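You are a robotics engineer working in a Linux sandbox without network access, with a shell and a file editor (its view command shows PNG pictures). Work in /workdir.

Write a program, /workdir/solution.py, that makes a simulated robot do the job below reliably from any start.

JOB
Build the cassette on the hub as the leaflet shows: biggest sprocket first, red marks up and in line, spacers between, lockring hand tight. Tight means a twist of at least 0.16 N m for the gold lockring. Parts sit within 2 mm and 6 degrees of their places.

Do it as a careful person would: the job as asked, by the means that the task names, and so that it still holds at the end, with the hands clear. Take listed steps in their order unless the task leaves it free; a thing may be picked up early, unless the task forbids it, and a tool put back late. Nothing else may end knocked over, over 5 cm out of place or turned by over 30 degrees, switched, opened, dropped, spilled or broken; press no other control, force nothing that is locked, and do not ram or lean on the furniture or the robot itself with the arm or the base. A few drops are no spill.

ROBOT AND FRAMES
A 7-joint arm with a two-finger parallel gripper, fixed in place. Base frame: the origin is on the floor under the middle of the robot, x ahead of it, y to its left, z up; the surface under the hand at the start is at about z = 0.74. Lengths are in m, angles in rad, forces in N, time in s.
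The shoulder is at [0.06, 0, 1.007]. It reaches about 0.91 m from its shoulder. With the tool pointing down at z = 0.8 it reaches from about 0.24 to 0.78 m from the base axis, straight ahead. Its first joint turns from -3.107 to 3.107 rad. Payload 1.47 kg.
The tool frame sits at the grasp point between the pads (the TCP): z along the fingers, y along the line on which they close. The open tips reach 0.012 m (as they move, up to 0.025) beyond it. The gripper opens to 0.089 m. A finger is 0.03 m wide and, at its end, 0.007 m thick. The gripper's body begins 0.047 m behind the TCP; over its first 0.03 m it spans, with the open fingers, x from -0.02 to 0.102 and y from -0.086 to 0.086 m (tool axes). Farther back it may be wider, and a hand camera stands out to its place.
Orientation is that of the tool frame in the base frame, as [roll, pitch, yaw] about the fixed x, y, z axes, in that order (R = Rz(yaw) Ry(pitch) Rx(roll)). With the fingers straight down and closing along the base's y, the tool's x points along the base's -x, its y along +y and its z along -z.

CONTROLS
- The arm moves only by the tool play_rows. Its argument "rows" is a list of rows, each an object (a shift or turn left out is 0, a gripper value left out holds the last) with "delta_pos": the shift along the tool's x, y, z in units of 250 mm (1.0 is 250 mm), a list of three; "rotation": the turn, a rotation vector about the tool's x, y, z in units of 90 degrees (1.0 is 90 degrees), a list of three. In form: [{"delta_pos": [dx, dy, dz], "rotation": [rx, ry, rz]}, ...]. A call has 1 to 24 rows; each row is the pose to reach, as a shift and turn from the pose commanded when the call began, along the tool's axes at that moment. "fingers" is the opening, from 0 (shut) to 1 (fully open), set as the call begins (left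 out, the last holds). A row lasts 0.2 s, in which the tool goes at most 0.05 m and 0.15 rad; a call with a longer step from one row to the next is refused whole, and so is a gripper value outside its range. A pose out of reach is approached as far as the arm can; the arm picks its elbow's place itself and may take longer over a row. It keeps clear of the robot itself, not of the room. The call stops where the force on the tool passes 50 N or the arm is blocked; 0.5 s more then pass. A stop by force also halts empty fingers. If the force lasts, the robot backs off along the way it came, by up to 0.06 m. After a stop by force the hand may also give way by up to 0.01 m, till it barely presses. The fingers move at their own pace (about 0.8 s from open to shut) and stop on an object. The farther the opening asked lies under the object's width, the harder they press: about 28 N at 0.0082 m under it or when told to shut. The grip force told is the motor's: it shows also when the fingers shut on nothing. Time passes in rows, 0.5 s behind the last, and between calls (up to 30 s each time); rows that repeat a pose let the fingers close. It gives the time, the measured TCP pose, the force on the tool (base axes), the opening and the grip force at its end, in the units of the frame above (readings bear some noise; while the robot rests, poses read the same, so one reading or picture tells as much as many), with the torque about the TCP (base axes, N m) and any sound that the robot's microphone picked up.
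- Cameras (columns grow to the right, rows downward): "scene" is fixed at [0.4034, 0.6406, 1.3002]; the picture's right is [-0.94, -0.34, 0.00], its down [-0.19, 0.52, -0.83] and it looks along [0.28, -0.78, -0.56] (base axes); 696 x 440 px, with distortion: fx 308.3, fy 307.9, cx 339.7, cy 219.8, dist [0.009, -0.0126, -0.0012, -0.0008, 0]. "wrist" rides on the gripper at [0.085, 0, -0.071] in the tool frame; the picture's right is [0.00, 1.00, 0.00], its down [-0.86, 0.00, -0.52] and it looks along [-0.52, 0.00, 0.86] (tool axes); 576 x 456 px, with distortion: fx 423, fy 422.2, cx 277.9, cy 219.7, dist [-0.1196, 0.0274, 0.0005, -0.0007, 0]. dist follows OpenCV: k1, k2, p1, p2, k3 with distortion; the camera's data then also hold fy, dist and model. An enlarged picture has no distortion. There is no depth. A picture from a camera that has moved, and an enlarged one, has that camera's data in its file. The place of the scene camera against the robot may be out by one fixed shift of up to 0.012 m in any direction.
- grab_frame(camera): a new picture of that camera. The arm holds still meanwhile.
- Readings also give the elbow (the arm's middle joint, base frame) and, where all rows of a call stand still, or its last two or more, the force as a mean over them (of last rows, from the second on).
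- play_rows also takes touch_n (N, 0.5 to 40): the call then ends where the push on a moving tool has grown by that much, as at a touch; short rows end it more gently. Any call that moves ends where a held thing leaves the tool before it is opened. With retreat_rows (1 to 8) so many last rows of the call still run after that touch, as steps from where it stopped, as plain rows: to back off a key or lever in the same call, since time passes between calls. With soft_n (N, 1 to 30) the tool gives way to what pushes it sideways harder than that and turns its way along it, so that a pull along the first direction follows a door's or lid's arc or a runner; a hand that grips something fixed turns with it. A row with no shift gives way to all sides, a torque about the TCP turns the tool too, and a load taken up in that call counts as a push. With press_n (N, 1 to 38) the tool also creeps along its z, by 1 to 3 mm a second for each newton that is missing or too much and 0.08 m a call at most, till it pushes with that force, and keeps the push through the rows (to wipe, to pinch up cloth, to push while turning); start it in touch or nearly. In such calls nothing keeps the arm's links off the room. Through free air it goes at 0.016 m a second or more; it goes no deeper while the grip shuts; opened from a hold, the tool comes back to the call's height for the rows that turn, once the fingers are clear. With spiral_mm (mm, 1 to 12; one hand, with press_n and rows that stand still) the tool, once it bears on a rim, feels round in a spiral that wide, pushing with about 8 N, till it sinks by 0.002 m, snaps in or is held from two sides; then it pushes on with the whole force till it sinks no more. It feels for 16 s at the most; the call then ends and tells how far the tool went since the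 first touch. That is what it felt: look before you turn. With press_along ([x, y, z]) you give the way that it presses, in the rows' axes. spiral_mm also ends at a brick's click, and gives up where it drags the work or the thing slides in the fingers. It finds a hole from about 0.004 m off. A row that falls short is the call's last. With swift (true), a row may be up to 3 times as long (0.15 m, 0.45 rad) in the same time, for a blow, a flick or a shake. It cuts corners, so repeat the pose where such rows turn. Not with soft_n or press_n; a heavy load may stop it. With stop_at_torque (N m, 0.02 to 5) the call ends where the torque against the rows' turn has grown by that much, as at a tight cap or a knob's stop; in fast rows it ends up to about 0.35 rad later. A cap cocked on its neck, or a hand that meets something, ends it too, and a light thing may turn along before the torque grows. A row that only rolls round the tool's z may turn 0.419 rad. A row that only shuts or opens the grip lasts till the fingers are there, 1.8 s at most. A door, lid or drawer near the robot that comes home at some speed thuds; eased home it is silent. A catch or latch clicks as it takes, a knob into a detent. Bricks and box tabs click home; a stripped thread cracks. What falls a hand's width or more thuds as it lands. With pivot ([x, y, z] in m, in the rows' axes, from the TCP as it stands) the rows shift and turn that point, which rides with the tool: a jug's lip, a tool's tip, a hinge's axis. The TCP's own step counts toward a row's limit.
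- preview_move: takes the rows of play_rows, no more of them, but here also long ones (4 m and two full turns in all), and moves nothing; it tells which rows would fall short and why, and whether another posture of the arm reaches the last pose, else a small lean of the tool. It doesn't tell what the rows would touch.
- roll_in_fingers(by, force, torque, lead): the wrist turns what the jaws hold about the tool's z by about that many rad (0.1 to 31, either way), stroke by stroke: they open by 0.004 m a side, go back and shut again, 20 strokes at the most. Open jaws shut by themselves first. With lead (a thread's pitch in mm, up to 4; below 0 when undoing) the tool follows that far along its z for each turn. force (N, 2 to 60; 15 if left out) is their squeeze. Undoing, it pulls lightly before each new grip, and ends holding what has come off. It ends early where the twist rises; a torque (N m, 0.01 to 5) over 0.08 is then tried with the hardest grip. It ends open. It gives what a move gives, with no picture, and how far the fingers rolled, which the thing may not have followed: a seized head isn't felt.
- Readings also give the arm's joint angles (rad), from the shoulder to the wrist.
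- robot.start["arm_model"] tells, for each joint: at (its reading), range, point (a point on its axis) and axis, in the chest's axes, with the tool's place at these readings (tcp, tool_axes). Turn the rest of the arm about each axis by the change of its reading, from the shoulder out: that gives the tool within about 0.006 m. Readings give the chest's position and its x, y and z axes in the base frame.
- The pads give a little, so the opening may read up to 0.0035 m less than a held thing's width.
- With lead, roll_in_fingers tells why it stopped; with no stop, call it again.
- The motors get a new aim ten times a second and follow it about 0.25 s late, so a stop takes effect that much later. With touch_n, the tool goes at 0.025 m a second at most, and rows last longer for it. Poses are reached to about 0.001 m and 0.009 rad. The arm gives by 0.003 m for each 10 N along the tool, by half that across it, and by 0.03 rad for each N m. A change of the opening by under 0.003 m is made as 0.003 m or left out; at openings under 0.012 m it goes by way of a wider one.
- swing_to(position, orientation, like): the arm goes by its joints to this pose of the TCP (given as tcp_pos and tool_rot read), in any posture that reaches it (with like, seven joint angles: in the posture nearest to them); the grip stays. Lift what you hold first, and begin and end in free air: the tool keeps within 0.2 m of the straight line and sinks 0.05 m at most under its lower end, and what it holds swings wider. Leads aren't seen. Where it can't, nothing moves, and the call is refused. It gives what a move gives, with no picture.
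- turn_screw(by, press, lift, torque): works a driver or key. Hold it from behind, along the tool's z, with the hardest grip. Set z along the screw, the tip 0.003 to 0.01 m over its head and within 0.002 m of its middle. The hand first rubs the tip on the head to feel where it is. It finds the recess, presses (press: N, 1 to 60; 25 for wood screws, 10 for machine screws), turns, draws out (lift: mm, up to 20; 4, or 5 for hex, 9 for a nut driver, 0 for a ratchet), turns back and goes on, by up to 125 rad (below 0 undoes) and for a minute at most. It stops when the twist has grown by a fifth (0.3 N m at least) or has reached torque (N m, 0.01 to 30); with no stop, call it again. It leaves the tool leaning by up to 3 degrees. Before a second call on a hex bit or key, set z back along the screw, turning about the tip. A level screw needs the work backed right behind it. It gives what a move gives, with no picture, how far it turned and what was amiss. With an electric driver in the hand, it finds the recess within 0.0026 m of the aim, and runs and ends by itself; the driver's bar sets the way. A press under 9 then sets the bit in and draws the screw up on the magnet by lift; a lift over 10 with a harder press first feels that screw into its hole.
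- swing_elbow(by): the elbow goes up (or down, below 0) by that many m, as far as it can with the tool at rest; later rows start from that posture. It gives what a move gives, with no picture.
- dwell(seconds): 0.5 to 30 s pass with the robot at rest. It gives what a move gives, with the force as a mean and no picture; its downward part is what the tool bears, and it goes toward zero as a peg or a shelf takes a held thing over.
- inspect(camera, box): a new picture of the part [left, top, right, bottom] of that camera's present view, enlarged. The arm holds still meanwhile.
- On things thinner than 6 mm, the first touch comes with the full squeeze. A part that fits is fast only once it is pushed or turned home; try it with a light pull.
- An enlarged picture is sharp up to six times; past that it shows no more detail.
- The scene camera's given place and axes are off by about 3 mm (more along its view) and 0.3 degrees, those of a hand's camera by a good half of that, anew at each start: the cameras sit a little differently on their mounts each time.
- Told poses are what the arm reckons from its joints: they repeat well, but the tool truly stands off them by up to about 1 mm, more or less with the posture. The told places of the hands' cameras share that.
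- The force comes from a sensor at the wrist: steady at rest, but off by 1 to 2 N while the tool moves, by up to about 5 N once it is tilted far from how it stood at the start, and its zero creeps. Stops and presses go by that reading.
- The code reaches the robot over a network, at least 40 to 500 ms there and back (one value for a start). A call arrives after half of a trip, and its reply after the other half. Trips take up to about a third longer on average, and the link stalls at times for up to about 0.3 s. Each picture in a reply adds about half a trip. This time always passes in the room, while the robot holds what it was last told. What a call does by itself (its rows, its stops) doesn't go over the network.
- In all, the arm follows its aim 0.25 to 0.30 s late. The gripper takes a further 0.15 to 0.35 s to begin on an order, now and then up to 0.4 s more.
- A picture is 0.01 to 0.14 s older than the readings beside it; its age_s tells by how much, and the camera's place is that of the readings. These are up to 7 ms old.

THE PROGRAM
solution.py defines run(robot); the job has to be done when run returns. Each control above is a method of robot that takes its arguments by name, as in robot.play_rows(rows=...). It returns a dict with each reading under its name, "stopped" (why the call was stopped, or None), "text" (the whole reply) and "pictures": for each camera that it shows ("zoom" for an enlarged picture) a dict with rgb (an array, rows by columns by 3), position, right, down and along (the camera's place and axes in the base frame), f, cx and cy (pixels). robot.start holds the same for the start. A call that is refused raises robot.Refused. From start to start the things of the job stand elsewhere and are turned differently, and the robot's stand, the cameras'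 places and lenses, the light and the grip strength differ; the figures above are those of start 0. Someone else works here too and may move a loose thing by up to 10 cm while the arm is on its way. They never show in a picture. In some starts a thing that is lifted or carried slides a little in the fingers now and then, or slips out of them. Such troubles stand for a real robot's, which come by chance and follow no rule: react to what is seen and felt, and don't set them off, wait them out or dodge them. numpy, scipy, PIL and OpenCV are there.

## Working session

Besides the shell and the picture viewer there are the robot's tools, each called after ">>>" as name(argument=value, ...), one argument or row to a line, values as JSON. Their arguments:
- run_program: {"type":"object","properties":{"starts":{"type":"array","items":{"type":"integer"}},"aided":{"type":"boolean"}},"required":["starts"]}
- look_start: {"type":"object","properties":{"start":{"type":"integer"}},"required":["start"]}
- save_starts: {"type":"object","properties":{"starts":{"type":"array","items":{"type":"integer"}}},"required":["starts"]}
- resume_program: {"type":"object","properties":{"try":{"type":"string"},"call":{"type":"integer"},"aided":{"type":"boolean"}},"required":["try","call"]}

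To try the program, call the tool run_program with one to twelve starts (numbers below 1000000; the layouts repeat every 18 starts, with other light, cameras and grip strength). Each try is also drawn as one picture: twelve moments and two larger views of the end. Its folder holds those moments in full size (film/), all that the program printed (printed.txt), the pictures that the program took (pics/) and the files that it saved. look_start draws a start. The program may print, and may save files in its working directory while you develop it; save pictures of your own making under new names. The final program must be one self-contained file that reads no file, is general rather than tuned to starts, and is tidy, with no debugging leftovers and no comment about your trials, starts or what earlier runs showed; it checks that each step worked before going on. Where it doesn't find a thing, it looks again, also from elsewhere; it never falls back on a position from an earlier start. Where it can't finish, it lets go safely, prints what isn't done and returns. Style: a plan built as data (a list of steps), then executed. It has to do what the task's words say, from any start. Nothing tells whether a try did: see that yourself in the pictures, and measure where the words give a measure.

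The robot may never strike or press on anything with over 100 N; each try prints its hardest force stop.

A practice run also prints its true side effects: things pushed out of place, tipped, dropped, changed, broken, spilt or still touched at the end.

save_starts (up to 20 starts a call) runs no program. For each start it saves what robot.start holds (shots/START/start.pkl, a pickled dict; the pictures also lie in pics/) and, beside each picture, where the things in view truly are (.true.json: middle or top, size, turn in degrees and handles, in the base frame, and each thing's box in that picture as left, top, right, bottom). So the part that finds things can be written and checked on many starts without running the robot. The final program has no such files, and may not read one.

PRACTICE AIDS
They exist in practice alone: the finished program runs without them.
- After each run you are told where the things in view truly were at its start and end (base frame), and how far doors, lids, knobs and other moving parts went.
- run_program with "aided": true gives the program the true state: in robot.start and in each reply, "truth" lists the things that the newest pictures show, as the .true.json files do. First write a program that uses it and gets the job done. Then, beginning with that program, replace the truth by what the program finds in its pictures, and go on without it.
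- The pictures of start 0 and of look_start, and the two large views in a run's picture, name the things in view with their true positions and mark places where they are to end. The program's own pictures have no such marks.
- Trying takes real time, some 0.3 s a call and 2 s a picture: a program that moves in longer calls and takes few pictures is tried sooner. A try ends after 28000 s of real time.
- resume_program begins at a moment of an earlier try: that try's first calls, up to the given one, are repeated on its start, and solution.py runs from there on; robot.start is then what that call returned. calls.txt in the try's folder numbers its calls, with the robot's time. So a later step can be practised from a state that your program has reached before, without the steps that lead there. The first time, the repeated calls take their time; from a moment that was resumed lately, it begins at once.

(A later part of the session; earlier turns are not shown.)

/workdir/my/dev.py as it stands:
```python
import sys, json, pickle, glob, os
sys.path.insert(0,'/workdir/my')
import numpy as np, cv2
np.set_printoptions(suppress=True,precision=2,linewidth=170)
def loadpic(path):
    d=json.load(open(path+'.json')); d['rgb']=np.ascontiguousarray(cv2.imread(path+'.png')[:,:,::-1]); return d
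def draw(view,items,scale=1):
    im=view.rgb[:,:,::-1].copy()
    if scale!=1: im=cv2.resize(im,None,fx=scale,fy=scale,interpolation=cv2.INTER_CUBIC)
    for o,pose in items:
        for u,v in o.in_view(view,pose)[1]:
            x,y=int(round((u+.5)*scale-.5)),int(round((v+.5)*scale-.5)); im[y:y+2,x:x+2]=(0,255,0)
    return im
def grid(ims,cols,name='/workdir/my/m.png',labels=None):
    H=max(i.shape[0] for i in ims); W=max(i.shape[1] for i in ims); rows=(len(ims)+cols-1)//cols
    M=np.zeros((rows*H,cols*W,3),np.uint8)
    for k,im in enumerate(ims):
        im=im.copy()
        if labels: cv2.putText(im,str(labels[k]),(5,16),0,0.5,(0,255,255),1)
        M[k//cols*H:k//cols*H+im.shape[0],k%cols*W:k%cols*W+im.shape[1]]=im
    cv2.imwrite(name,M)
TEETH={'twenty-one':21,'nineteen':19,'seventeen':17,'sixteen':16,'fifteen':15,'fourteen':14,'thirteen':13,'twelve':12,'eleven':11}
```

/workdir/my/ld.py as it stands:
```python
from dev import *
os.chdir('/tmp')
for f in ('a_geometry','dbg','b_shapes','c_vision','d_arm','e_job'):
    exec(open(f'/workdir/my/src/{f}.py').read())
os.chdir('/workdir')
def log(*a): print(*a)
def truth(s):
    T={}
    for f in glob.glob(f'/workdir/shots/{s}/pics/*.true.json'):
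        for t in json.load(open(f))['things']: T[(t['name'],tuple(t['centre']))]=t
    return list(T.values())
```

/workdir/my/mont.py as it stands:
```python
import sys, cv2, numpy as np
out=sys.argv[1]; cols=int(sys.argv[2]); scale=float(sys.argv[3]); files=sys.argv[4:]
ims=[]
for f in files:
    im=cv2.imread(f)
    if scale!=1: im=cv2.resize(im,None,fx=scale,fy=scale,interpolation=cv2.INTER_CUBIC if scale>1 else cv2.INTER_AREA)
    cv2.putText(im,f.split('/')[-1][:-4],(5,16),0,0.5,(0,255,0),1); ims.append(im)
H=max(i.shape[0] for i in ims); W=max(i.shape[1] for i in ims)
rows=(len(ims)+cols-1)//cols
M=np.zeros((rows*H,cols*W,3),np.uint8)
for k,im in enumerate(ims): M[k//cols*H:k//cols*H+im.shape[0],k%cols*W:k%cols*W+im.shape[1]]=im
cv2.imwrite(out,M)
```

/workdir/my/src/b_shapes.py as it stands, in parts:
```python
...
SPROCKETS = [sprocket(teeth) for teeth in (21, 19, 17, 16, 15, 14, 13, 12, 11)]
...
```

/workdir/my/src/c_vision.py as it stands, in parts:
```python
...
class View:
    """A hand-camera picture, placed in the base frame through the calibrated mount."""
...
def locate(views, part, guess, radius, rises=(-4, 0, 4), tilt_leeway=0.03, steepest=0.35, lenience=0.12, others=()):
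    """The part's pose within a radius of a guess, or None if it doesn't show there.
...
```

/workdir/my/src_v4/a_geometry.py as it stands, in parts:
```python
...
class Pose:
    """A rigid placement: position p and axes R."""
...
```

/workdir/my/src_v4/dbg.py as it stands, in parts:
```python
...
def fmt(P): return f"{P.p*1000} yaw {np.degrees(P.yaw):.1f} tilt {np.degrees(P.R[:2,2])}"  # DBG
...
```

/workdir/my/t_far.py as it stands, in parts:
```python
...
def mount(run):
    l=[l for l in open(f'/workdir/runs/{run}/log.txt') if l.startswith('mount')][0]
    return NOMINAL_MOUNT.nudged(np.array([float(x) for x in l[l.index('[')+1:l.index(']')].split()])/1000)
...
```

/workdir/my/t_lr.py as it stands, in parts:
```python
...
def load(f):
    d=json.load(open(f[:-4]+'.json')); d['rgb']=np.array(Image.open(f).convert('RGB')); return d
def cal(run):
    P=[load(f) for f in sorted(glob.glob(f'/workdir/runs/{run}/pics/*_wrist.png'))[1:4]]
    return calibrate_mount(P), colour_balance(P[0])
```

```bash
cd /workdir/my; tail -c +28800 src/e_job.py; diff -r src_v4 src | head -150; cat build.sh final.sh t_lr.py t_blur.py
```

```text
m.twist_about(self.hub.p) - idle < 0.7 * SNUG
            self.short_steps = max(self.short_steps - 1, 0) if free else 5
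            self.turned += wrist_angle(self.hub.p, arm.aim.heading) - wrist  # DBG
            wrist = max(wrist_angle(self.hub.p, arm.aim.heading), wrist + 0.02)
            show(arm, f'turned {self.turned:.2f} twist {arm.twist_about(self.hub.p) - idle:.2f}')  # DBG
        held = arm.twist_about(self.hub.p)
        arm.set_opening(LOCKRING.width + 8 * MM)
        log('  held %.2f' % (held - arm.twist_about(self.hub.p)))  # DBG
        return held - arm.twist_about(self.hub.p)

    def tighten(self):
        """Screws the lockring down stroke by stroke, watching it sink, until it holds a firm twist."""
        arm = self.arm
        lean, sweep = self.choose_stroke()
        log('  stroke', np.degrees(lean), sweep); self.turned = 0  # DBG
        ring = self.hub.raised(self.stack[-1][1])
        arm.set_opening(LOCKRING.width + 8 * MM)
        arm.travel(self.ring_grip(THREAD_START + 0.015, -sweep, lean))
        for _ in range(int(1.6 * (THREAD_START - THREAD_END) / THREAD_LEAD / (2 * sweep))):
            ring = locate([arm.look_at(LOCKRING, ring)], LOCKRING, Pose(ring.p), 6 * MM, rises=(-6, -3, 0, 3),
                          tilt_leeway=0.005, steepest=0.1)
            if ring is None:
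                raise Setback("the lockring doesn't show on the hub")
            height = max(ring.p[2] - self.hub.p[2], THREAD_END)
            log('  ring at %.2f' % ((ring.p[2] - self.hub.p[2]) * 1000))  # DBG
            self.stack[-1] = (LOCKRING, height)
            arm.park(self.ring_grip(height, -sweep, lean), step=0.005)
            if self.stroke(height, lean, sweep) > HAND_TIGHT:
                if height > THREAD_END + 2 * sweep * THREAD_LEAD + 1.5 * MM:
                    raise Setback("the lockring binds before it is home")
                return
            arm.catch_up()
            angles = np.linspace(wrist_angle(self.hub.p, arm.aim.heading), -sweep, int(sweep / 0.07) + 2)
            arm.follow([self.ring_grip(height, angle, lean) for angle in angles], settle=1)
        raise Setback("the lockring doesn't get tight")

    # ---- ending a step

    def back_off(self):
        """Lifts the hand clear, after opening it a little unless it carries a part."""
        arm = self.arm
        if self.load is not None and not self.holds_load():
            self.lost_at, self.load = (arm.tool @ self.load.held).p, None
        elif self.load is None:
            arm.move(arm.aim.at_height(max(arm.aim.p[2], arm.tool.p[2])))
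            arm.set_opening(arm.opening + 8 * MM)
        arm.move(arm.aim.at_height(max(arm.aim.p[2], TRAVEL_HEIGHT + 0.02)), step=0.01, settle=1)
        arm.catch_up()

    def withdraw(self):
        self.arm.rise()

    def give_up(self):
        self.back_off()
        if self.load is not None:
            self.put_back()
        self.withdraw()

    def put_back(self):
        """Sets the load down level where it waited, and lifts the hand clear."""
        arm, load = self.arm, self.load
        home = self.home.p if self.home is not None else self.lost_at
        hand, posts = hand_points(load.part.width + 7 * MM), self.obstacles(home)

        def over_home(yaw, height):
            return Pose(home + height * UP, turn_z(yaw)) @ load.held.inverse()

        def cost(yaw):
            tool = over_home(yaw, 0.0)
            return (strain(tool.at_height(TRAVEL_HEIGHT)) + 1000 * max(12 * MM - clearance(tool.apply(hand), posts), 0)
                    + 0.5 * abs(wrist_angle(tool.p, tool.heading)))

        yaw = min(np.radians(np.arange(0, 360, 5)), key=cost)
        if load.part is SPACER:
            yaw = min(yaw + self.bench.rows - over_home(yaw, 0.0).heading + np.arange(4) * np.pi / 2, key=cost)
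        log('  put back: cost %.1f lean %.0f' % (cost(yaw), np.degrees(over_home(yaw, 0).lean)))  # DBG
        arm.travel(over_home(yaw, 0.03))
        self.check_load()
        view = arm.look_at(load.part, arm.tool @ load.held)
        seen = locate([view], load.part, view.tool @ load.held, 15 * MM, rises=(-3, 0, 3, 6), lenience=0.0)
        load.held = load.held if seen is None else view.tool.inverse() @ seen
        if not arm.park(over_home(yaw, 0.013), step=0.006):
            self.home = self.hub.raised(load.part.thickness)
            raise Setback(f"the {load.part.name} couldn't be brought back")
        arm.move(over_home(yaw, -1 * MM), step=0.002, touch_n=2)
        show(arm, 'back %.1f' % (((arm.tool @ load.held).p[2] - home[2]) * 1000))  # DBG
        self.release()
        self.bench.enter(load.part, 1.0, Pose(home, turn_z(yaw)))
        self.lost_at = None
        self.back_off()


# ---------------------------------------------------------------- the plan

@dataclass
class Step:
    title: str
    action: object
    arguments: tuple = ()


def make_plan():
    plan = [Step("look over the bench", Job.survey), Step("find the hub", Job.find_hub)]
    for index, part in enumerate(STACKING_ORDER):
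        name = f"spacer {index // 2 + 1}" if part is SPACER else f"the {part.name}"
        plan.append(Step(f"put on {name}", Job.put_on, (part,)))
    return plan + [Step("screw the lockring tight", Job.tighten), Step("take the hand away", Job.withdraw)]


def carry_out(job, step):
    """Tries a step until it has worked; returns whether it did."""
    deadline = job.arm.clock + PATIENCE
    for attempt in range(ATTEMPTS):
        if job.arm.clock > deadline:
            break
        try:
            if attempt:
                job.back_off()
            step.action(job, *step.arguments)
            return True
        except (Setback, job.arm.robot.Refused) as trouble:
            print(f"Trying to {step.title}: {trouble}")
            log('TROUBLE', trouble)  # DBG
    return False


def run(robot):
    job, plan = Job(robot), make_plan()
    for index, step in enumerate(plan):
        log('=====', step.title)  # DBG
        if not carry_out(job, step):
            carry_out(job, Step("let go", Job.give_up))
            print("Not done: " + "; ".join(step.title for step in plan[index:]))
            return
    print("The cassette is built and its lockring is tight.")
diff -r src_v4/b_shapes.py src/b_shapes.py
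164c164
<     return Part("lockring", edges, circle_outline(inner + 0.2 * MM) + circle_outline(outer), 0.7, 0.54, 0.7595,
---
>     return Part("lockring", edges, circle_outline(inner + 0.2 * MM) + circle_outline(outer), 0.7, 0.5, 0.7595,
175c175
<     return Part("hub", edges, template, 0.4, 0.5, 0.857)
---
>     return Part("hub", edges, template, 0.4, 0.5, 0.857, width=34.5 * MM)
diff -r src_v4/c_vision.py src/c_vision.py
66c66
<     def agreement(self, outline, pose, sigma=1.2):
---
>     def agreement(self, outline, pose, blur=0.35 * MM):
67a68
>         sigma = max(round(2 * blur * self.pixels_per_metre(pose.p)) / 2, 1.0)
69c70
<             self._directions[sigma] = edge_directions(self.smooth(sigma) * max(sigma, 1.0))
---
>             self._directions[sigma] = edge_directions(self.smooth(sigma) * sigma)
251c252
<         return entry[0] + sum(other.agreement(part.template, entry[1], 2.0) for other in views[1:])
---
>         return entry[0] + sum(other.agreement(part.template, entry[1], 1 * MM) for other in views[1:])
diff -r src_v4/d_arm.py src/d_arm.py
129a130,139
>     def look_at(self, part, place, margin=10 * MM):
>         """An enlarged view of where the part should be; the whole view if that place is out of sight."""
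>         lens = View(self.robot.start["pictures"]["wrist"], self.mount)
>         lens.camera = self.tool @ self.mount
>         if not lens.contains(lens.project(place.p)):
>             return self.look()
>         pixels = np.clip(lens.project(place.apply(ring_points(part.width / 2 + margin))), 0, lens.size).astype(int)
>         reply = self.robot.inspect(camera="wrist", box=np.r_[pixels.min(axis=0), pixels.max(axis=0)].tolist())
>         return View(reply["pictures"]["zoom"], self.mount, self.balance)
> 
diff -r src_v4/e_job.py src/e_job.py
158c158
<     def see_hub(self, view):
---
>     def see_hub(self):
160c160
<         pose = measure_hub(view, self.hub)
---
>         pose = measure_hub(self.arm.look_at(HUB, self.hub), self.hub)
167,168c167,168
<     def see_load(self, view):
<         """Measures how the part sits in the hand."""
---
>     def see_load(self):
>         """Measures how the part sits in the hand; returns the view."""
169a170
>         view = self.arm.look_at(load.part, self.arm.tool @ load.held)
174a176
>         return view
246c248
<             return locate([arm.look()], part, guess, 12 * MM, steepest=0.1, lenience=0.0) or guess
---
>             return locate([arm.look_at(part, guess)], part, guess, 12 * MM, steepest=0.1, lenience=0.0) or guess
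249c251
<         place = locate([arm.look()], part, guess, 25 * MM, tilt_leeway=0.01)
---
>         place = locate([arm.look_at(part, guess, 22 * MM)], part, guess, 25 * MM, tilt_leeway=0.01)
327,329c329,330
<         view = arm.look()
<         self.see_hub(view)
<         self.see_load(view)
---
>         self.see_hub()
>         self.see_load()
337,338c338
<         view = arm.look()
<         self.see_load(view)
---
>         view = self.see_load()
361c361
<         self.see_load(self.arm.look())
---
>         self.see_load()
403c403
<         view = arm.look()
---
>         view = arm.look_at(part, self.hub.raised(seat / 2), 14 * MM)
414a415,416
>         else:
>             highest = seat + 2 * MM
455c457
<             place = locate([arm.look()], part, place, 6 * MM, steepest=0.1) or place
---
>             place = locate([arm.look_at(part, place)], part, place, 6 * MM, steepest=0.1) or place
556c558,559
<             ring = locate([arm.look()], LOCKRING, Pose(ring.p), 6 * MM, rises=(-6, -3, 0, 3), tilt_leeway=0.005)
---
>             ring = locate([arm.look_at(LOCKRING, ring)], LOCKRING, Pose(ring.p), 6 * MM, rises=(-6, -3, 0, 3),
>                           tilt_leeway=0.005, steepest=0.1)
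614c617
<         view = arm.look()
---
>         view = arm.look_at(load.part, arm.tool @ load.held)
diff -r src_v4/x9.py src/x9.py
4,18c4,15
<     def sw(tag, target, like=None):
<         like = like or [azimuth(target.p), 0.1, 0.0, 1.8, 0.0, 1.2, wrist_angle(target.p, target.heading)]
<         try:
<             arm.note(robot.swing_to(position=target.p.tolist(), like=[float(q) for q in like], orientation=Rotation.from_matrix(target.R).as_euler("xyz").tolist()))
<             arm.aim = arm.tool
<             print(tag, 'ok', arm.joints); return True
<         except robot.Refused as e:
<             print(tag, 'refused', str(e)[:300]); return False
<     print(arm.joints, arm.tool.p)
<     rest = resting_pose(arm.aim)
<     for lean in (0.5, 0.8, 1.1, 1.4):
<         out = rest.nudged(np.r_[0, 0, 0, -lean * turn_z(azimuth(rest.p))[:, 1]])
<         print(lean, arm.move(out, settle=1), arm.joints, arm.tool.p)
<         if sw('rest', rest): return
<         if sw('same', out) and sw('rest', rest): return
---
>     out = {}
>     def shots(tag, points):
>         p = arm.picture(); v = View(p, NOMINAL_MOUNT); out[tag] = [p]
>         for pt in points:
>             c = v.project(pt); h = 0.032 * v.pixels_per_metre(pt)
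>             box = np.clip(np.r_[c - h, c + h], 0, np.tile(v.size, 2))
>             r = robot.inspect(camera="wrist", box=[int(x) for x in box])
>             z = r["pictures"]["zoom"]; print(box, z["rgb"].shape, {k: z[k] for k in z if k in ('f', 'fy', 'cx', 'cy', 'dist')}, r["clock"] if "clock" in r else r["text"][:200])
>             out[tag].append(z)
>     hub = np.array([.6663, .3267, .859])
>     shots('sight', [hub, arm.tool.apply(np.array([0, 0, 0.017]))])
>     pickle.dump(out, open('z.pkl', 'wb'))
#!/bin/bash
cd /workdir/my/src; cat a_geometry.py dbg.py b_shapes.py c_vision.py d_arm.py e_job.py $@ > /workdir/solution.py; python3 -m py_compile /workdir/solution.py && echo built
#!/bin/bash
cd /workdir/my/src; cat a_geometry.py b_shapes.py c_vision.py d_arm.py e_job.py | grep -v "# DBG" | python3 -c "
import sys,re
print(re.sub(r'\n{4,}', '\n\n\n', sys.stdin.read()).rstrip())" > /workdir/solution.py; python3 -m py_compile /workdir/solution.py && echo built final $(wc -l < /workdir/solution.py)
__name__='x'
exec(open('/workdir/my/t_far.py').read())
def load(f):
    d=json.load(open(f[:-4]+'.json')); d['rgb']=np.array(Image.open(f).convert('RGB')); return d
def cal(run):
    P=[load(f) for f in sorted(glob.glob(f'/workdir/runs/{run}/pics/*_wrist.png'))[1:4]]
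    return calibrate_mount(P), colour_balance(P[0])
exec(open('/workdir/my/t_lr.py').read())
def stats(rgb):
    g=rgb.astype(np.float32).mean(2)
    def top(s):
        b=cv2.GaussianBlur(g,(0,0),s); return np.hypot(cv2.Sobel(b,5,1,0),cv2.Sobel(b,5,0,1))
    a,b=top(0.6),top(2.0)
    m=np.zeros_like(g,bool); m[290:450,40:150]=1; m[290:450,420:540]=1
    m&=(b>np.percentile(b[m],96))&(b>=cv2.dilate(b,np.ones((1,5))))
    r=np.median(a[m]/b[m]); s2=(4.6-r*r*0.96)/(r*r-1)
    n=g-cv2.GaussianBlur(g,(0,0),1.0)
    return np.sqrt(max(s2,0)),1.48*np.median(abs(n)),np.median(g)
R=[]
for f in glob.glob('/workdir/shots/*/pics/000_wrist.png')+glob.glob('/workdir/runs/048*/pics/000_wrist.png')+glob.glob('/workdir/runs/038*/pics/000_wrist.png'):
    R.append((*stats(np.array(Image.open(f).convert('RGB'))),f.split('/')[3]))
print(len(R))
for k,name in enumerate(('blur','noise','bright')):
    R.sort(key=lambda r:-r[k]); print(name,[(r[3],round(float(r[k]),2)) for r in R[:12]],'...',[(r[3],round(float(r[k]),2)) for r in R[-3:]], 'median',R[len(R)//2][k])
```

```bash
cd /workdir/my; ./sm.sh 051_start2019 051_start2026; ls /workdir/runs | tail -30; ls /workdir/runs/051_start2023/pics | head -40
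```

```text
## 051_start2019
look over:
find the :
21T: w50/6 L16 wt0.80 d-0.0,0.2 g-33.4 > -9.3 -26.8 -33.7 S-0.32/0.71
spacer 1: w-35/-3 L27 wt0.00 d-0.0,0.0 g-27.0 > -26.9 blue1.
19T: w27/1 L16 wt0.50 d-0.0,0.1 g-28.1 > -27.9 S-0.22/0.59
spacer 2: w-31/-3 L27 wt0.40 d0.0,-0.0 g-23.1 > -22.8 blue1.
17T: w-18/4 L16 wt0.30 d-0.1,0.2 g-22.4 > -6.7 -22.3 S-0.22/0.56
spacer 3: w-39/-3 L16 wt0.00 d0.1,-0.2 g-18.6 > -18.6 blue1.
16T: w50/-5 L16 wt0.20 d0.1,-0.3 g-16.8 > -4.7 -17.6 S-0.26/0.57
spacer 4: w-34/-3 L16 wt-0.10 d-0.0,0.0 g-14.4 > -14.0 blue1.
15T: w6/-4 L16 wt0.50 d0.0,-0.0 g-15.5 > -15.4 S-0.19/0.59
spacer 5: w-43/-3 L16 wt0.00 d-0.0,0.1 g-10.7 > -10.1 blue1.
14T: w1/11 L16 wt0.30 d0.0,-0.1 g-10.4 > -10.4 S0.06/0.58
spacer 6: w52/-3 L16 wt0.10 d-0.0,0.1 g-6.5 > -6.5 lies [ 0.08 0.23 -9.92]
13T: w48/-0 L16 wt-0.10 d-0.1,0.2 g-7.7 > -7.7 S-0.00/0.59
spacer 7: w47/-3 L16 wt0.30 d-0.0,0.1 g-2.2 > -1.8 lies [-0.29 -0.05 -5.91]
12T: w51/2 L16 wt0.30 d0.0,-0.0 g-2.5 > -2.6 S-0.27/0.59
spacer 8: w-47/-3 L16 wt0.30 d0.0,-0.0 g1.8 > 1.9 lies [ 0.16 0.08 -1.52]
11T: w30/5 L16 wt0.20 d-0.0,0.1 g0.8 > 0.6 S-0.28/0.85
lockring: w18/-3 L16 wt0.50 g14.5 > 14.7 HUB0.31 lies [ 0.15 -0.26 14.75]
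screw the:stroke 27.0 1.04999999 14.4 13.9 13.9 13.1 13.0 12.9 12.4 11.9 11.8 11.3 10.8 10.6 10.3 9.7 9.5 9.0 8.6 8.3 NA 7.9 (37.89:0.39) held0.40
take the :
## 051_start2026
look over:
find the :
21T: UNWIND w-38/-91 L0 wt0.70 d0.2,0.1 g-33.4 > -5.4 -33.7 S-0.27/0.71
spacer 1: w-122/-87 L0 wt0.20 d-0.2,-0.1 g-28.9 > 1.2 -29.2 blue1.
19T: w-55/-89 L0 wt0.70 d-0.0,-0.0 g-28.6 > -28.7 S-0.20/0.47
spacer 2: w-117/-87 L0 wt0.20 d-0.1,-0.0 g-23.5 > -23.6 blue1.
17T: w-103/-86 L0 wt0.50 d0.1,0.0 g-24.5 > -4.6 -24.5 S-0.17/0.44 !the 17-tooth sprocket isn't seated on the hub! w-86/-86 L0 wt0.50 d-0.1,-0.0 g-25.1 > -5.5 -25.4 S-0.12/0.48
spacer 3: w-126/-87 L0 wt0.10 d-0.2,-0.1 g-19.0 > 1.7 -19.0 blue1.
16T: w-28/-90 L0 wt0.50 d0.3,0.1 g-20.9 > -4.6 -21.1 S-0.16/0.47
spacer 4: w-30/-87 L0 wt0.30 d-0.2,-0.1 g-14.9 > -14.5 blue1.
15T: w-79/-94 L0 wt0.00 d0.0,0.0 g-16.4 > -4.5 -16.4 S-0.13/0.55
spacer 5: w-42/-87 L0 wt-0.10 d-0.0,-0.0 g-11.9 > -11.7 blue1.
14T: w-92/-86 L0 wt0.50 d-0.0,-0.0 g-11.2 > -4.6 -11.7 S-0.12/0.62
spacer 6: w-131/-87 L0 wt-0.10 d-0.1,-0.1 g-7.2 > -7.2 lies [-0.15 -0.03 -9.99]
13T: w-39/-91 L0 wt0.20 d0.1,0.1 g-7.5 > -5.0 -7.9 S-0.17/0.60
spacer 7: w-35/-87 L0 wt0.10 d-0.1,-0.0 g-3.1 > -3.1 lies [ 0.04 0.16 -5.89]
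12T: w-44/-97 L0 wt0.20 d0.1,0.1 g-4.2 > -4.1 S-0.14/0.64
spacer 8: w-47/-87 L0 wt0.10 d-0.1,-0.1 g2.0 > 1.9 lies [-0.31 0.14 -1.75]
11T: w-59/-88 L0 wt0.30 d0.2,0.1 g0.8 > 0.4 S-0.33/0.91
lockring: w-139/-87 L0 wt0.40 g14.5 > 14.4 HUB0.28 lies [ 0.11 -0.31 13.9 ]
screw the:stroke 0.0 2.299999999 13.8 13.0 12.3 11.4 10.7 9.9 9.1 8.2 7.6 NA (37.50:-0.23) (37.60:0.26) (37.70:0.29) held0.28
take the :
040_start107
041_start107
042_start107
043_start0
043_start14
043_start3
043_start8
044_start3
045_start3
046_start3
047_start0
047_start3
047_start8
048_start2016
048_start2017
048_start2018
048_start2019
048_start2020
048_start2021
048_start2022
048_start2023
048_start2024
048_start2025
048_start2026
048_start2027
050_start2020
051_start2019
051_start2020
051_start2023
051_start2026
000_scene.json
000_scene.png
000_wrist.json
000_wrist.png
002_wrist.json
002_wrist.png
004_wrist.json
004_wrist.png
007_wrist.json
007_wrist.png
009_wrist.json
009_wrist.png
012_wrist.json
012_wrist.png
015_wrist.json
015_wrist.png
018_wrist.json
018_wrist.png
022_zoom.json
022_zoom.png
030_zoom.json
030_zoom.png
031_zoom.json
031_zoom.png
033_zoom.json
033_zoom.png
046_zoom.json
046_zoom.png
050_zoom.json
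050_zoom.png
058_zoom.json
058_zoom.png
059_zoom.json
059_zoom.png
061_zoom.json
061_zoom.png
070_zoom.json
070_zoom.png
074_zoom.json
074_zoom.png
```

```bash
cd /workdir/my; cat t_far.py | head -20; cat at.py; ls /workdir/runs/051_start2023/pics | grep png | sed -n 18,40p | tr '\n' ' '; grep -n "inspect" /workdir/runs/051_start2023/calls.txt | head -30; grep -n "seat:" /workdir/runs/051_start2023/log.txt
```

```text
exec(open('/workdir/my/ld.py').read())
import time, sys
sys.path.insert(0,'/workdir/my')
from at import pic_at
from PIL import Image
def pic(run,t):
    f=pic_at(run,t); d=json.load(open(f[:-4]+'.json')); d['rgb']=np.array(Image.open(f).convert('RGB')); return d
def mount(run):
    l=[l for l in open(f'/workdir/runs/{run}/log.txt') if l.startswith('mount')][0]
    return NOMINAL_MOUNT.nudged(np.array([float(x) for x in l[l.index('[')+1:l.index(']')].split()])/1000)
if __name__=='__main__':
    run='038_start107'
    views=[View(pic(run,t),mount(run)) for t in (518,520)]
    import cProfile,pstats
    pr=cProfile.Profile(); pr.enable()
    for c,rises,steep in (([.654,.314,.748],range(-40,57,6),0.9),([.54,.33,.748],range(-40,57,8),0.9),([.54,.33,.748],range(-12,31,6),0.1)):
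        t=time.process_time(); print(locate(views,SPROCKETS[6],Pose(c),0.07,rises,steepest=steep,lenience=0.08), time.process_time()-t)
    pr.disable(); pstats.Stats(pr).sort_stats('tottime').print_stats(6)
"""at.py out cols scale run:time ... -> montage of the wrist pictures taken first at/after these times"""
import glob,os,sys
def pic_at(run,t):
    calls=[l.split() for l in open(f'/workdir/runs/{run}/calls.txt')]
    grabs=[float(c[1]) for c in calls if len(c)>3 and c[3]=='grab_frame']
    pics=sorted(glob.glob(f'/workdir/runs/{run}/pics/*_wrist.png'))[1:]
    return next(p for p,g in zip(pics,grabs) if g>=t)
if __name__=='__main__':
    sel=[pic_at(a.split(':')[0],float(a.split(':')[1])) for a in sys.argv[4:]]
    print([s.split('/')[-3]+'/'+s.split('/')[-1][:3] for s in sel])
    os.system('python3 /workdir/my/mont.py '+' '.join(sys.argv[1:4]+sel))
061_zoom.png 070_zoom.png 074_zoom.png 082_zoom.png 083_zoom.png 085_zoom.png 096_zoom.png 102_zoom.png 107_wrist.png 109_wrist.png 114_zoom.png 122_zoom.png 127_wrist.png 129_wrist.png 134_zoom.png 145_wrist.png 148_wrist.png 151_wrist.png 153_wrist.png 156_wrist.png 158_wrist.png 161_wrist.png 163_wrist.png 17:17 34.5 s inspect
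23:23 46.1 s inspect
24:24 46.4 s inspect
26:26 49.5 s inspect
36:36 69.0 s inspect
39:39 74.2 s inspect
45:45 85.3 s inspect
46:46 85.6 s inspect
48:48 88.4 s inspect
55:55 101.2 s inspect
58:58 106.9 s inspect
64:64 118.2 s inspect
65:65 118.5 s inspect
67:67 121.4 s inspect
76:76 138.1 s inspect
81:81 145.6 s inspect
91:91 174.2 s inspect
98:98 186.5 s inspect
108:108 214.0 s inspect
58:  seat: -0.12 over, share 0.74 [ 0.09 -0.11 -4.47]
125:  seat: -0.14 over, share 0.38 [-0.    0.04 -2.49]
132:  seat: -0.20 over, share 0.40 [-0.04  0.02  0.32]
154:  seat: 7.33 over, share 0.23 [-0.35 -0.16 -3.51]
```

```bash
cd /workdir/my; P=/workdir/runs/051_start2023/pics; python3 mont.py /tmp/m1.png 3 1 $P/046_zoom.png $P/096_zoom.png $P/107_wrist.png $P/122_zoom.png $P/145_wrist.png $P/148_wrist.png
```

```text
(no output)
```

View /tmp/m1.png

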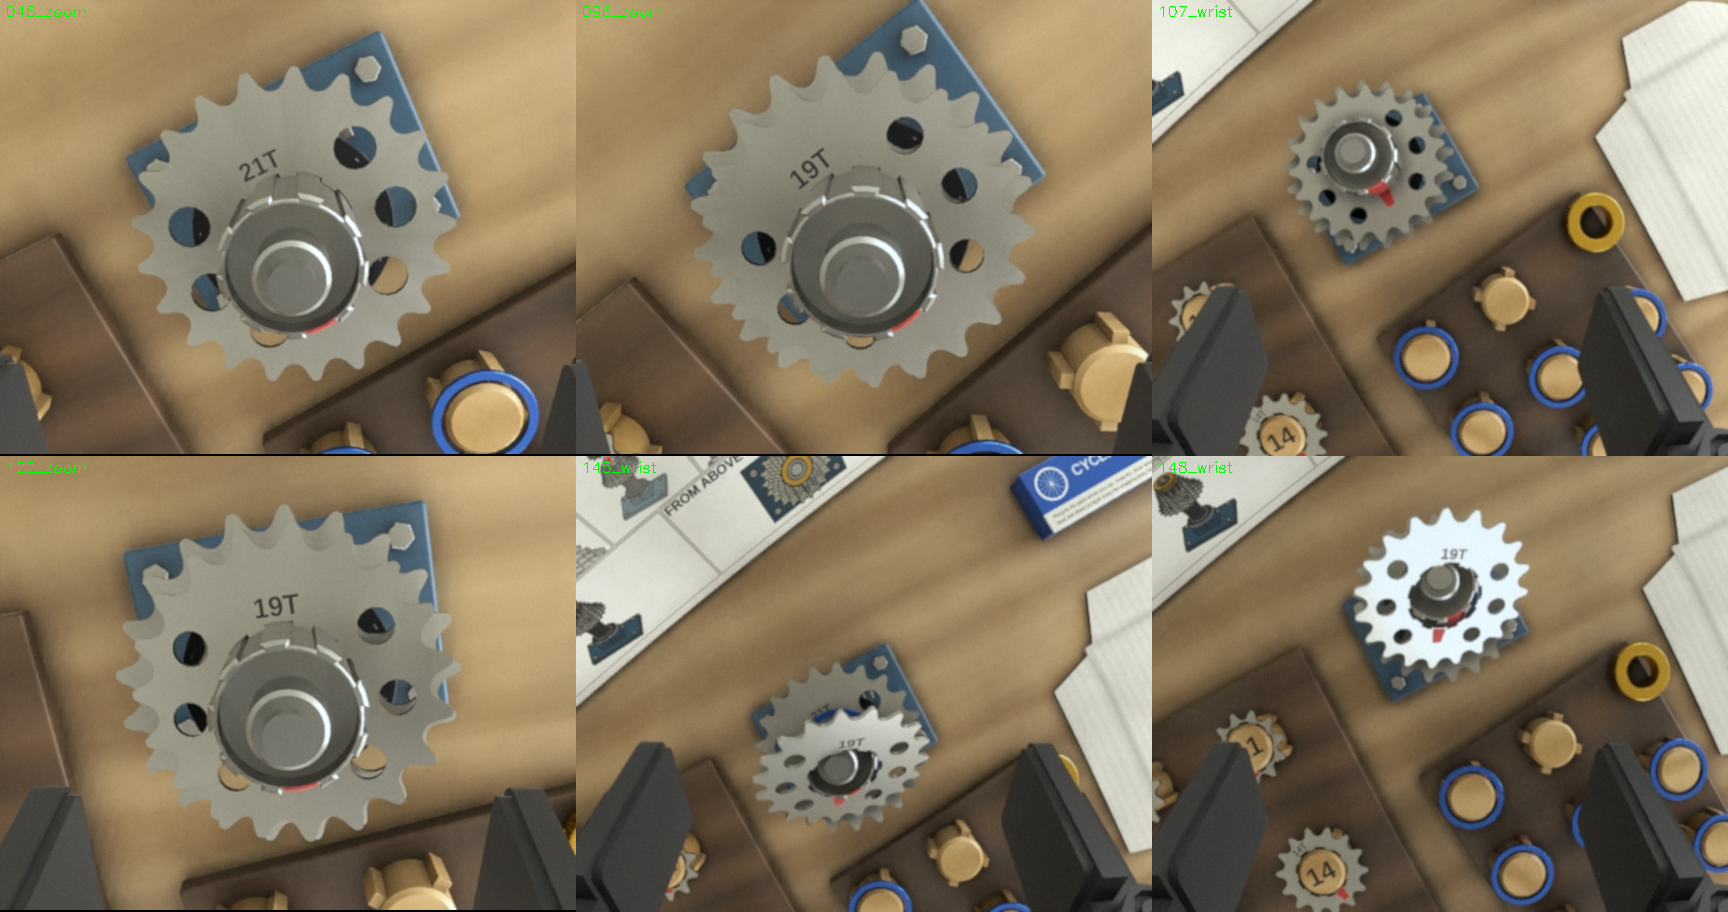

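```bash
cd /workdir/my; for r in /workdir/runs/0[34]*_start*; do [ -f $r/log.txt ] && echo $(basename $r) $(grep "seat:" $r/log.txt | sed 's/.*seat: \([-0-9.]*\) over, share \([0-9.]*\).*/\2/' | tr '\n' ' '); done | awk 'NF>5' | tail -40
cat > t_tilt.py <<'E'
exec(open('/workdir/my/t_lr.py').read())
run='051_start2023'
m,b=cal(run)
P=f'/workdir/runs/{run}/pics/'
views=[View(load(P+n),mount(run),b) for n in ('145_wrist.png','148_wrist.png')]
hub=np.array([772.19,220.78,858.9])/1000
part=SPROCKETS[1]
for vs in (views,views[::-1],views[:1],views[1:]):
    t=time.process_time()
    r=locate(vs,part,Pose(hub),0.03,range(-24,17,4),steepest=0.9,lenience=0.08)
    print(r and fmt(r), time.process_time()-t)
E
cat ld.py; python3 t_tilt.py
```

```text
030_start10 0.77 0.71 0.67 0.69 0.27 0.70
030_start13 0.71 0.69 0.66 0.42 0.71 0.67
037_start17 0.72 0.30 0.65 0.60 0.60 0.66
038_start100 0.71 0.68 0.68 0.67 0.69 0.68 0.66 0.70 0.91
038_start101 0.72 0.70 0.70 0.73 0.70 0.65 0.69 0.67 0.88
038_start102 0.72 0.68 0.69 0.67 0.68 0.65 0.62 0.65 0.87
038_start103 0.68 0.64 0.60 0.59 0.64 0.60 0.61 0.60 0.79
038_start105 0.73 0.71 0.67 0.69 0.68 0.69 0.55 0.65 0.85
038_start106 0.71 0.66 0.61 0.60 0.63 0.67 0.57 0.57 0.73
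038_start107 0.69 0.68 0.67 0.65 0.72 0.69 0.25
038_start111 0.74 0.70 0.67 0.71 0.68 0.68 0.70 0.66 0.86
043_start8 0.00 0.73 0.64 0.60 0.59 0.00 0.66 0.58 0.62 0.64 0.33
047_start0 0.69 0.70 0.62 0.64 0.56 0.73 0.67 0.68
047_start8 0.28 0.25 0.25 0.71 0.63 0.57 0.57 0.19 0.28 0.68 0.56 0.59 0.61 0.26 0.27 0.87
from dev import *
os.chdir('/tmp')
for f in ('a_geometry','dbg','b_shapes','c_vision','d_arm','e_job'):
    exec(open(f'/workdir/my/src/{f}.py').read())
os.chdir('/workdir')
def log(*a): print(*a)
def truth(s):
    T={}
    for f in glob.glob(f'/workdir/shots/{s}/pics/*.true.json'):
        for t in json.load(open(f))['things']: T[(t['name'],tuple(t['centre']))]=t
    return list(T.values())
   locate 19-tooth sprocket [777.21 221.8  832.94] yaw -130.5 tilt [0.15 0.23] share 0.24 True shift [  5.02   1.02 -25.96] level 0.85
None 13.922700805
   locate 19-tooth sprocket [767.52 216.41 858.2 ] yaw -173.2 tilt [-30.59 -25.41] share 0.72 True shift [-4.67 -4.37 -0.7 ] level 0.85
[767.52 216.41 858.2 ] yaw -173.2 tilt [-30.59 -25.41] 11.104077876999998
   locate 19-tooth sprocket [778.01 222.33 835.93] yaw 40.0 tilt [10.98  5.8 ] share 0.31 False shift [  5.82   1.55 -22.97] level 0.85
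None 8.855608585000002
   locate 19-tooth sprocket [767.54 216.41 858.14] yaw -173.2 tilt [-30.6  -25.32] share 0.72 True shift [-4.65 -4.37 -0.76] level 0.85
[767.54 216.41 858.14] yaw -173.2 tilt [-30.6  -25.32] 8.742405365000003
```

```bash
cd /workdir/my; for s in 2019 2020 2026; do echo "## $s"; awk '/^=====/{printf "\n%s: ", substr($0,13,18)} /locate/{for(i=1;i<=NF;i++) if($i=="share") printf "L%s%s ", $(i+1), substr($(i+2),1,1)} /^   hub/{for(i=1;i<=NF;i++) if($i=="share") printf "H%s ", $(i+1)} /drift/{for(i=1;i<=NF;i++) if($i=="share") printf "D%s ", $(i+1)}' /workdir/runs/051_start$s/log.txt; echo; done
```

```text
## 2019

ver the bench: 
he hub: H0.64 
 the 21-tooth spro: L0.96T H0.95 L0.88T L0.87T D0.67 H0.75 
 spacer 1: L0.83T H0.95 L0.77T L0.82T D0.89 H0.93 L0.00T 
 the 19-tooth spro: L0.97T H0.95 L0.90T L0.90T D0.70 H0.77 
 spacer 2: L0.83T H0.94 L0.76T L0.80T D0.87 H0.93 L0.00T 
 the 17-tooth spro: L0.96T H0.94 L0.90T L0.90T D0.73 H0.78 
 spacer 3: L0.78T H0.94 L0.78T L0.79T D0.85 H0.93 L0.36T 
 the 16-tooth spro: L0.95T H0.94 L0.92T L0.92T D0.72 H0.79 
 spacer 4: L0.83T H0.95 L0.75T L0.78T D0.86 H0.94 L0.38T 
 the 15-tooth spro: L0.97T H0.95 L0.92T L0.93T D0.71 H0.80 
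 spacer 5: L0.85T H0.95 L0.75T L0.78T D0.84 H0.92 L0.32T 
 the 14-tooth spro: L0.97T H0.96 L0.91T L0.91T D0.78 H0.81 
 spacer 6: L0.82T H0.94 L0.74T L0.81T D0.85 H0.91 L0.60T 
 the 13-tooth spro: L0.97T H0.95 L0.94T L0.94T D0.79 H0.84 
 spacer 7: L0.79T H0.94 L0.76T L0.79T D0.87 H0.91 L0.63T 
 the 12-tooth spro: L0.94T H0.95 L0.92T L0.93T D0.80 H0.86 
 spacer 8: L0.78T H0.95 L0.76T L0.78T D0.85 H0.91 L0.72T 
 the 11-tooth spro: L0.94T H0.95 L0.94T L0.94T D0.78 H0.77 
 the lockring: L0.84T H0.91 L0.90T L0.86T H0.31 L0.90T 
the lockring tight: L0.94T L0.92T L0.92T L0.94T L0.91T L0.92T L0.93T L0.93T L0.94T L0.92T L0.93T L0.93T L0.93T L0.94T L0.91T L0.90T L0.92T L0.92T L0.92T 
he hand away: 
## 2020

ver the bench: 
he hub: H0.44 
 the 21-tooth spro: L0.97T H0.87 L0.83T L0.83T D0.42 H0.66 
 spacer 1: L0.65T H0.87 L0.64T L0.73T D0.73 H0.81 L0.00T 
 the 19-tooth spro: L0.96T H0.90 L0.87T L0.87T D0.45 H0.70 L0.44F L0.69T L0.47F H0.89 L0.85T L0.85T D0.49 H0.62 
 spacer 2: L0.68T H0.87 L0.66T L0.70T D0.69 H0.81 L0.00T 
 the 17-tooth spro: L0.96T H0.90 L0.87T L0.88T D0.46 H0.73 L0.40F L0.68T L0.43F H0.88 L0.85T L0.86T D0.48 H0.63 L0.42F L0.63T L0.45F H0.86 L0.85T L0.85T D0.44 H0.62 
 spacer 3: L0.80T H0.89 L0.71T L0.74T D0.62 H0.86 L0.39T 
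 the 16-tooth spro: L0.99T H0.89 L0.93T L0.93T D0.47 H0.75 L0.44F L0.72T L0.55F H0.87 L0.90T L0.88T D0.49 H0.62 
 spacer 4: L0.76T H0.90 L0.71T L0.73T D0.65 H0.86 L0.40T 
 the 15-tooth spro: L0.97T H0.88 L0.86T L0.91T D0.48 H0.77 
 spacer 5: L0.80T H0.89 L0.71T L0.75T D0.61 H0.86 L0.38T 
 the 14-tooth spro: L0.97T H0.88 L0.88T L0.91T D0.52 H0.78 
 spacer 6: L0.74T H0.89 L0.73T L0.74T D0.63 H0.85 L0.59T 
 the 13-tooth spro: L0.98T H0.88 L0.89T L0.93T D0.52 H0.81 
 spacer 7: L0.80T H0.89 L0.68T L0.71T D0.62 H0.83 L0.59T 
 the 12-tooth spro: L0.97T H0.88 L0.88T L0.94T D0.55 H0.82 
 spacer 8: L0.76T H0.90 L0.69T L0.73T D0.57 H0.82 L0.64T 
 the 11-tooth spro: L0.92T H0.88 L0.93T L0.94T D0.57 H0.79 
 the lockring: L0.72T H0.81 L0.75T L0.78T H0.28 L0.82T 
the lockring tight: L0.88T L0.90T L0.89T L0.91T L0.90T L0.89T L0.89T L0.89T L0.90T 
he hand away: 
## 2026

ver the bench: 
he hub: H0.62 
 the 21-tooth spro: L0.99T H0.90 L0.84T L0.86T D0.53 H0.76 
 spacer 1: L0.77T H0.90 L0.77T L0.80T D0.71 H0.89 L0.00T 
 the 19-tooth spro: L1.00T H0.90 L0.85T L0.90T D0.55 H0.78 
 spacer 2: L0.77T H0.90 L0.73T L0.78T D0.70 H0.89 L0.00T 
 the 17-tooth spro: L1.00T H0.93 L0.86T L0.91T D0.55 H0.82 L0.44F L0.71T L0.55F H0.92 L0.84T L0.92T D0.51 H0.83 
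 spacer 3: L0.78T H0.91 L0.76T L0.78T D0.72 H0.89 L0.31T 
 the 16-tooth spro: L0.99T H0.91 L0.88T L0.94T D0.59 H0.84 
 spacer 4: L0.75T H0.90 L0.74T L0.77T D0.70 H0.90 L0.39T 
 the 15-tooth spro: L1.00T H0.90 L0.90T L0.92T D0.63 H0.84 
 spacer 5: L0.79T H0.90 L0.78T L0.77T D0.69 H0.90 L0.40T 
 the 14-tooth spro: L1.00T H0.91 L0.91T L0.91T D0.57 H0.86 
 spacer 6: L0.80T H0.91 L0.73T L0.78T D0.69 H0.90 L0.60T 
 the 13-tooth spro: L0.99T H0.90 L0.92T L0.94T D0.58 H0.88 
 spacer 7: L0.71T H0.90 L0.73T L0.78T D0.63 H0.89 L0.66T 
 the 12-tooth spro: L0.99T H0.90 L0.91T L0.93T D0.68 H0.89 
 spacer 8: L0.71T H0.90 L0.75T L0.77T D0.66 H0.88 L0.68T 
 the 11-tooth spro: L0.99T H0.89 L0.93T L0.91T D0.71 H0.87 
 the lockring: L0.83T H0.87 L0.82T L0.81T H0.28 L0.94T 
the lockring tight: L0.91T L0.92T L0.92T L0.93T L0.90T L0.92T L0.92T L0.92T L0.92T 
he hand away: 
```

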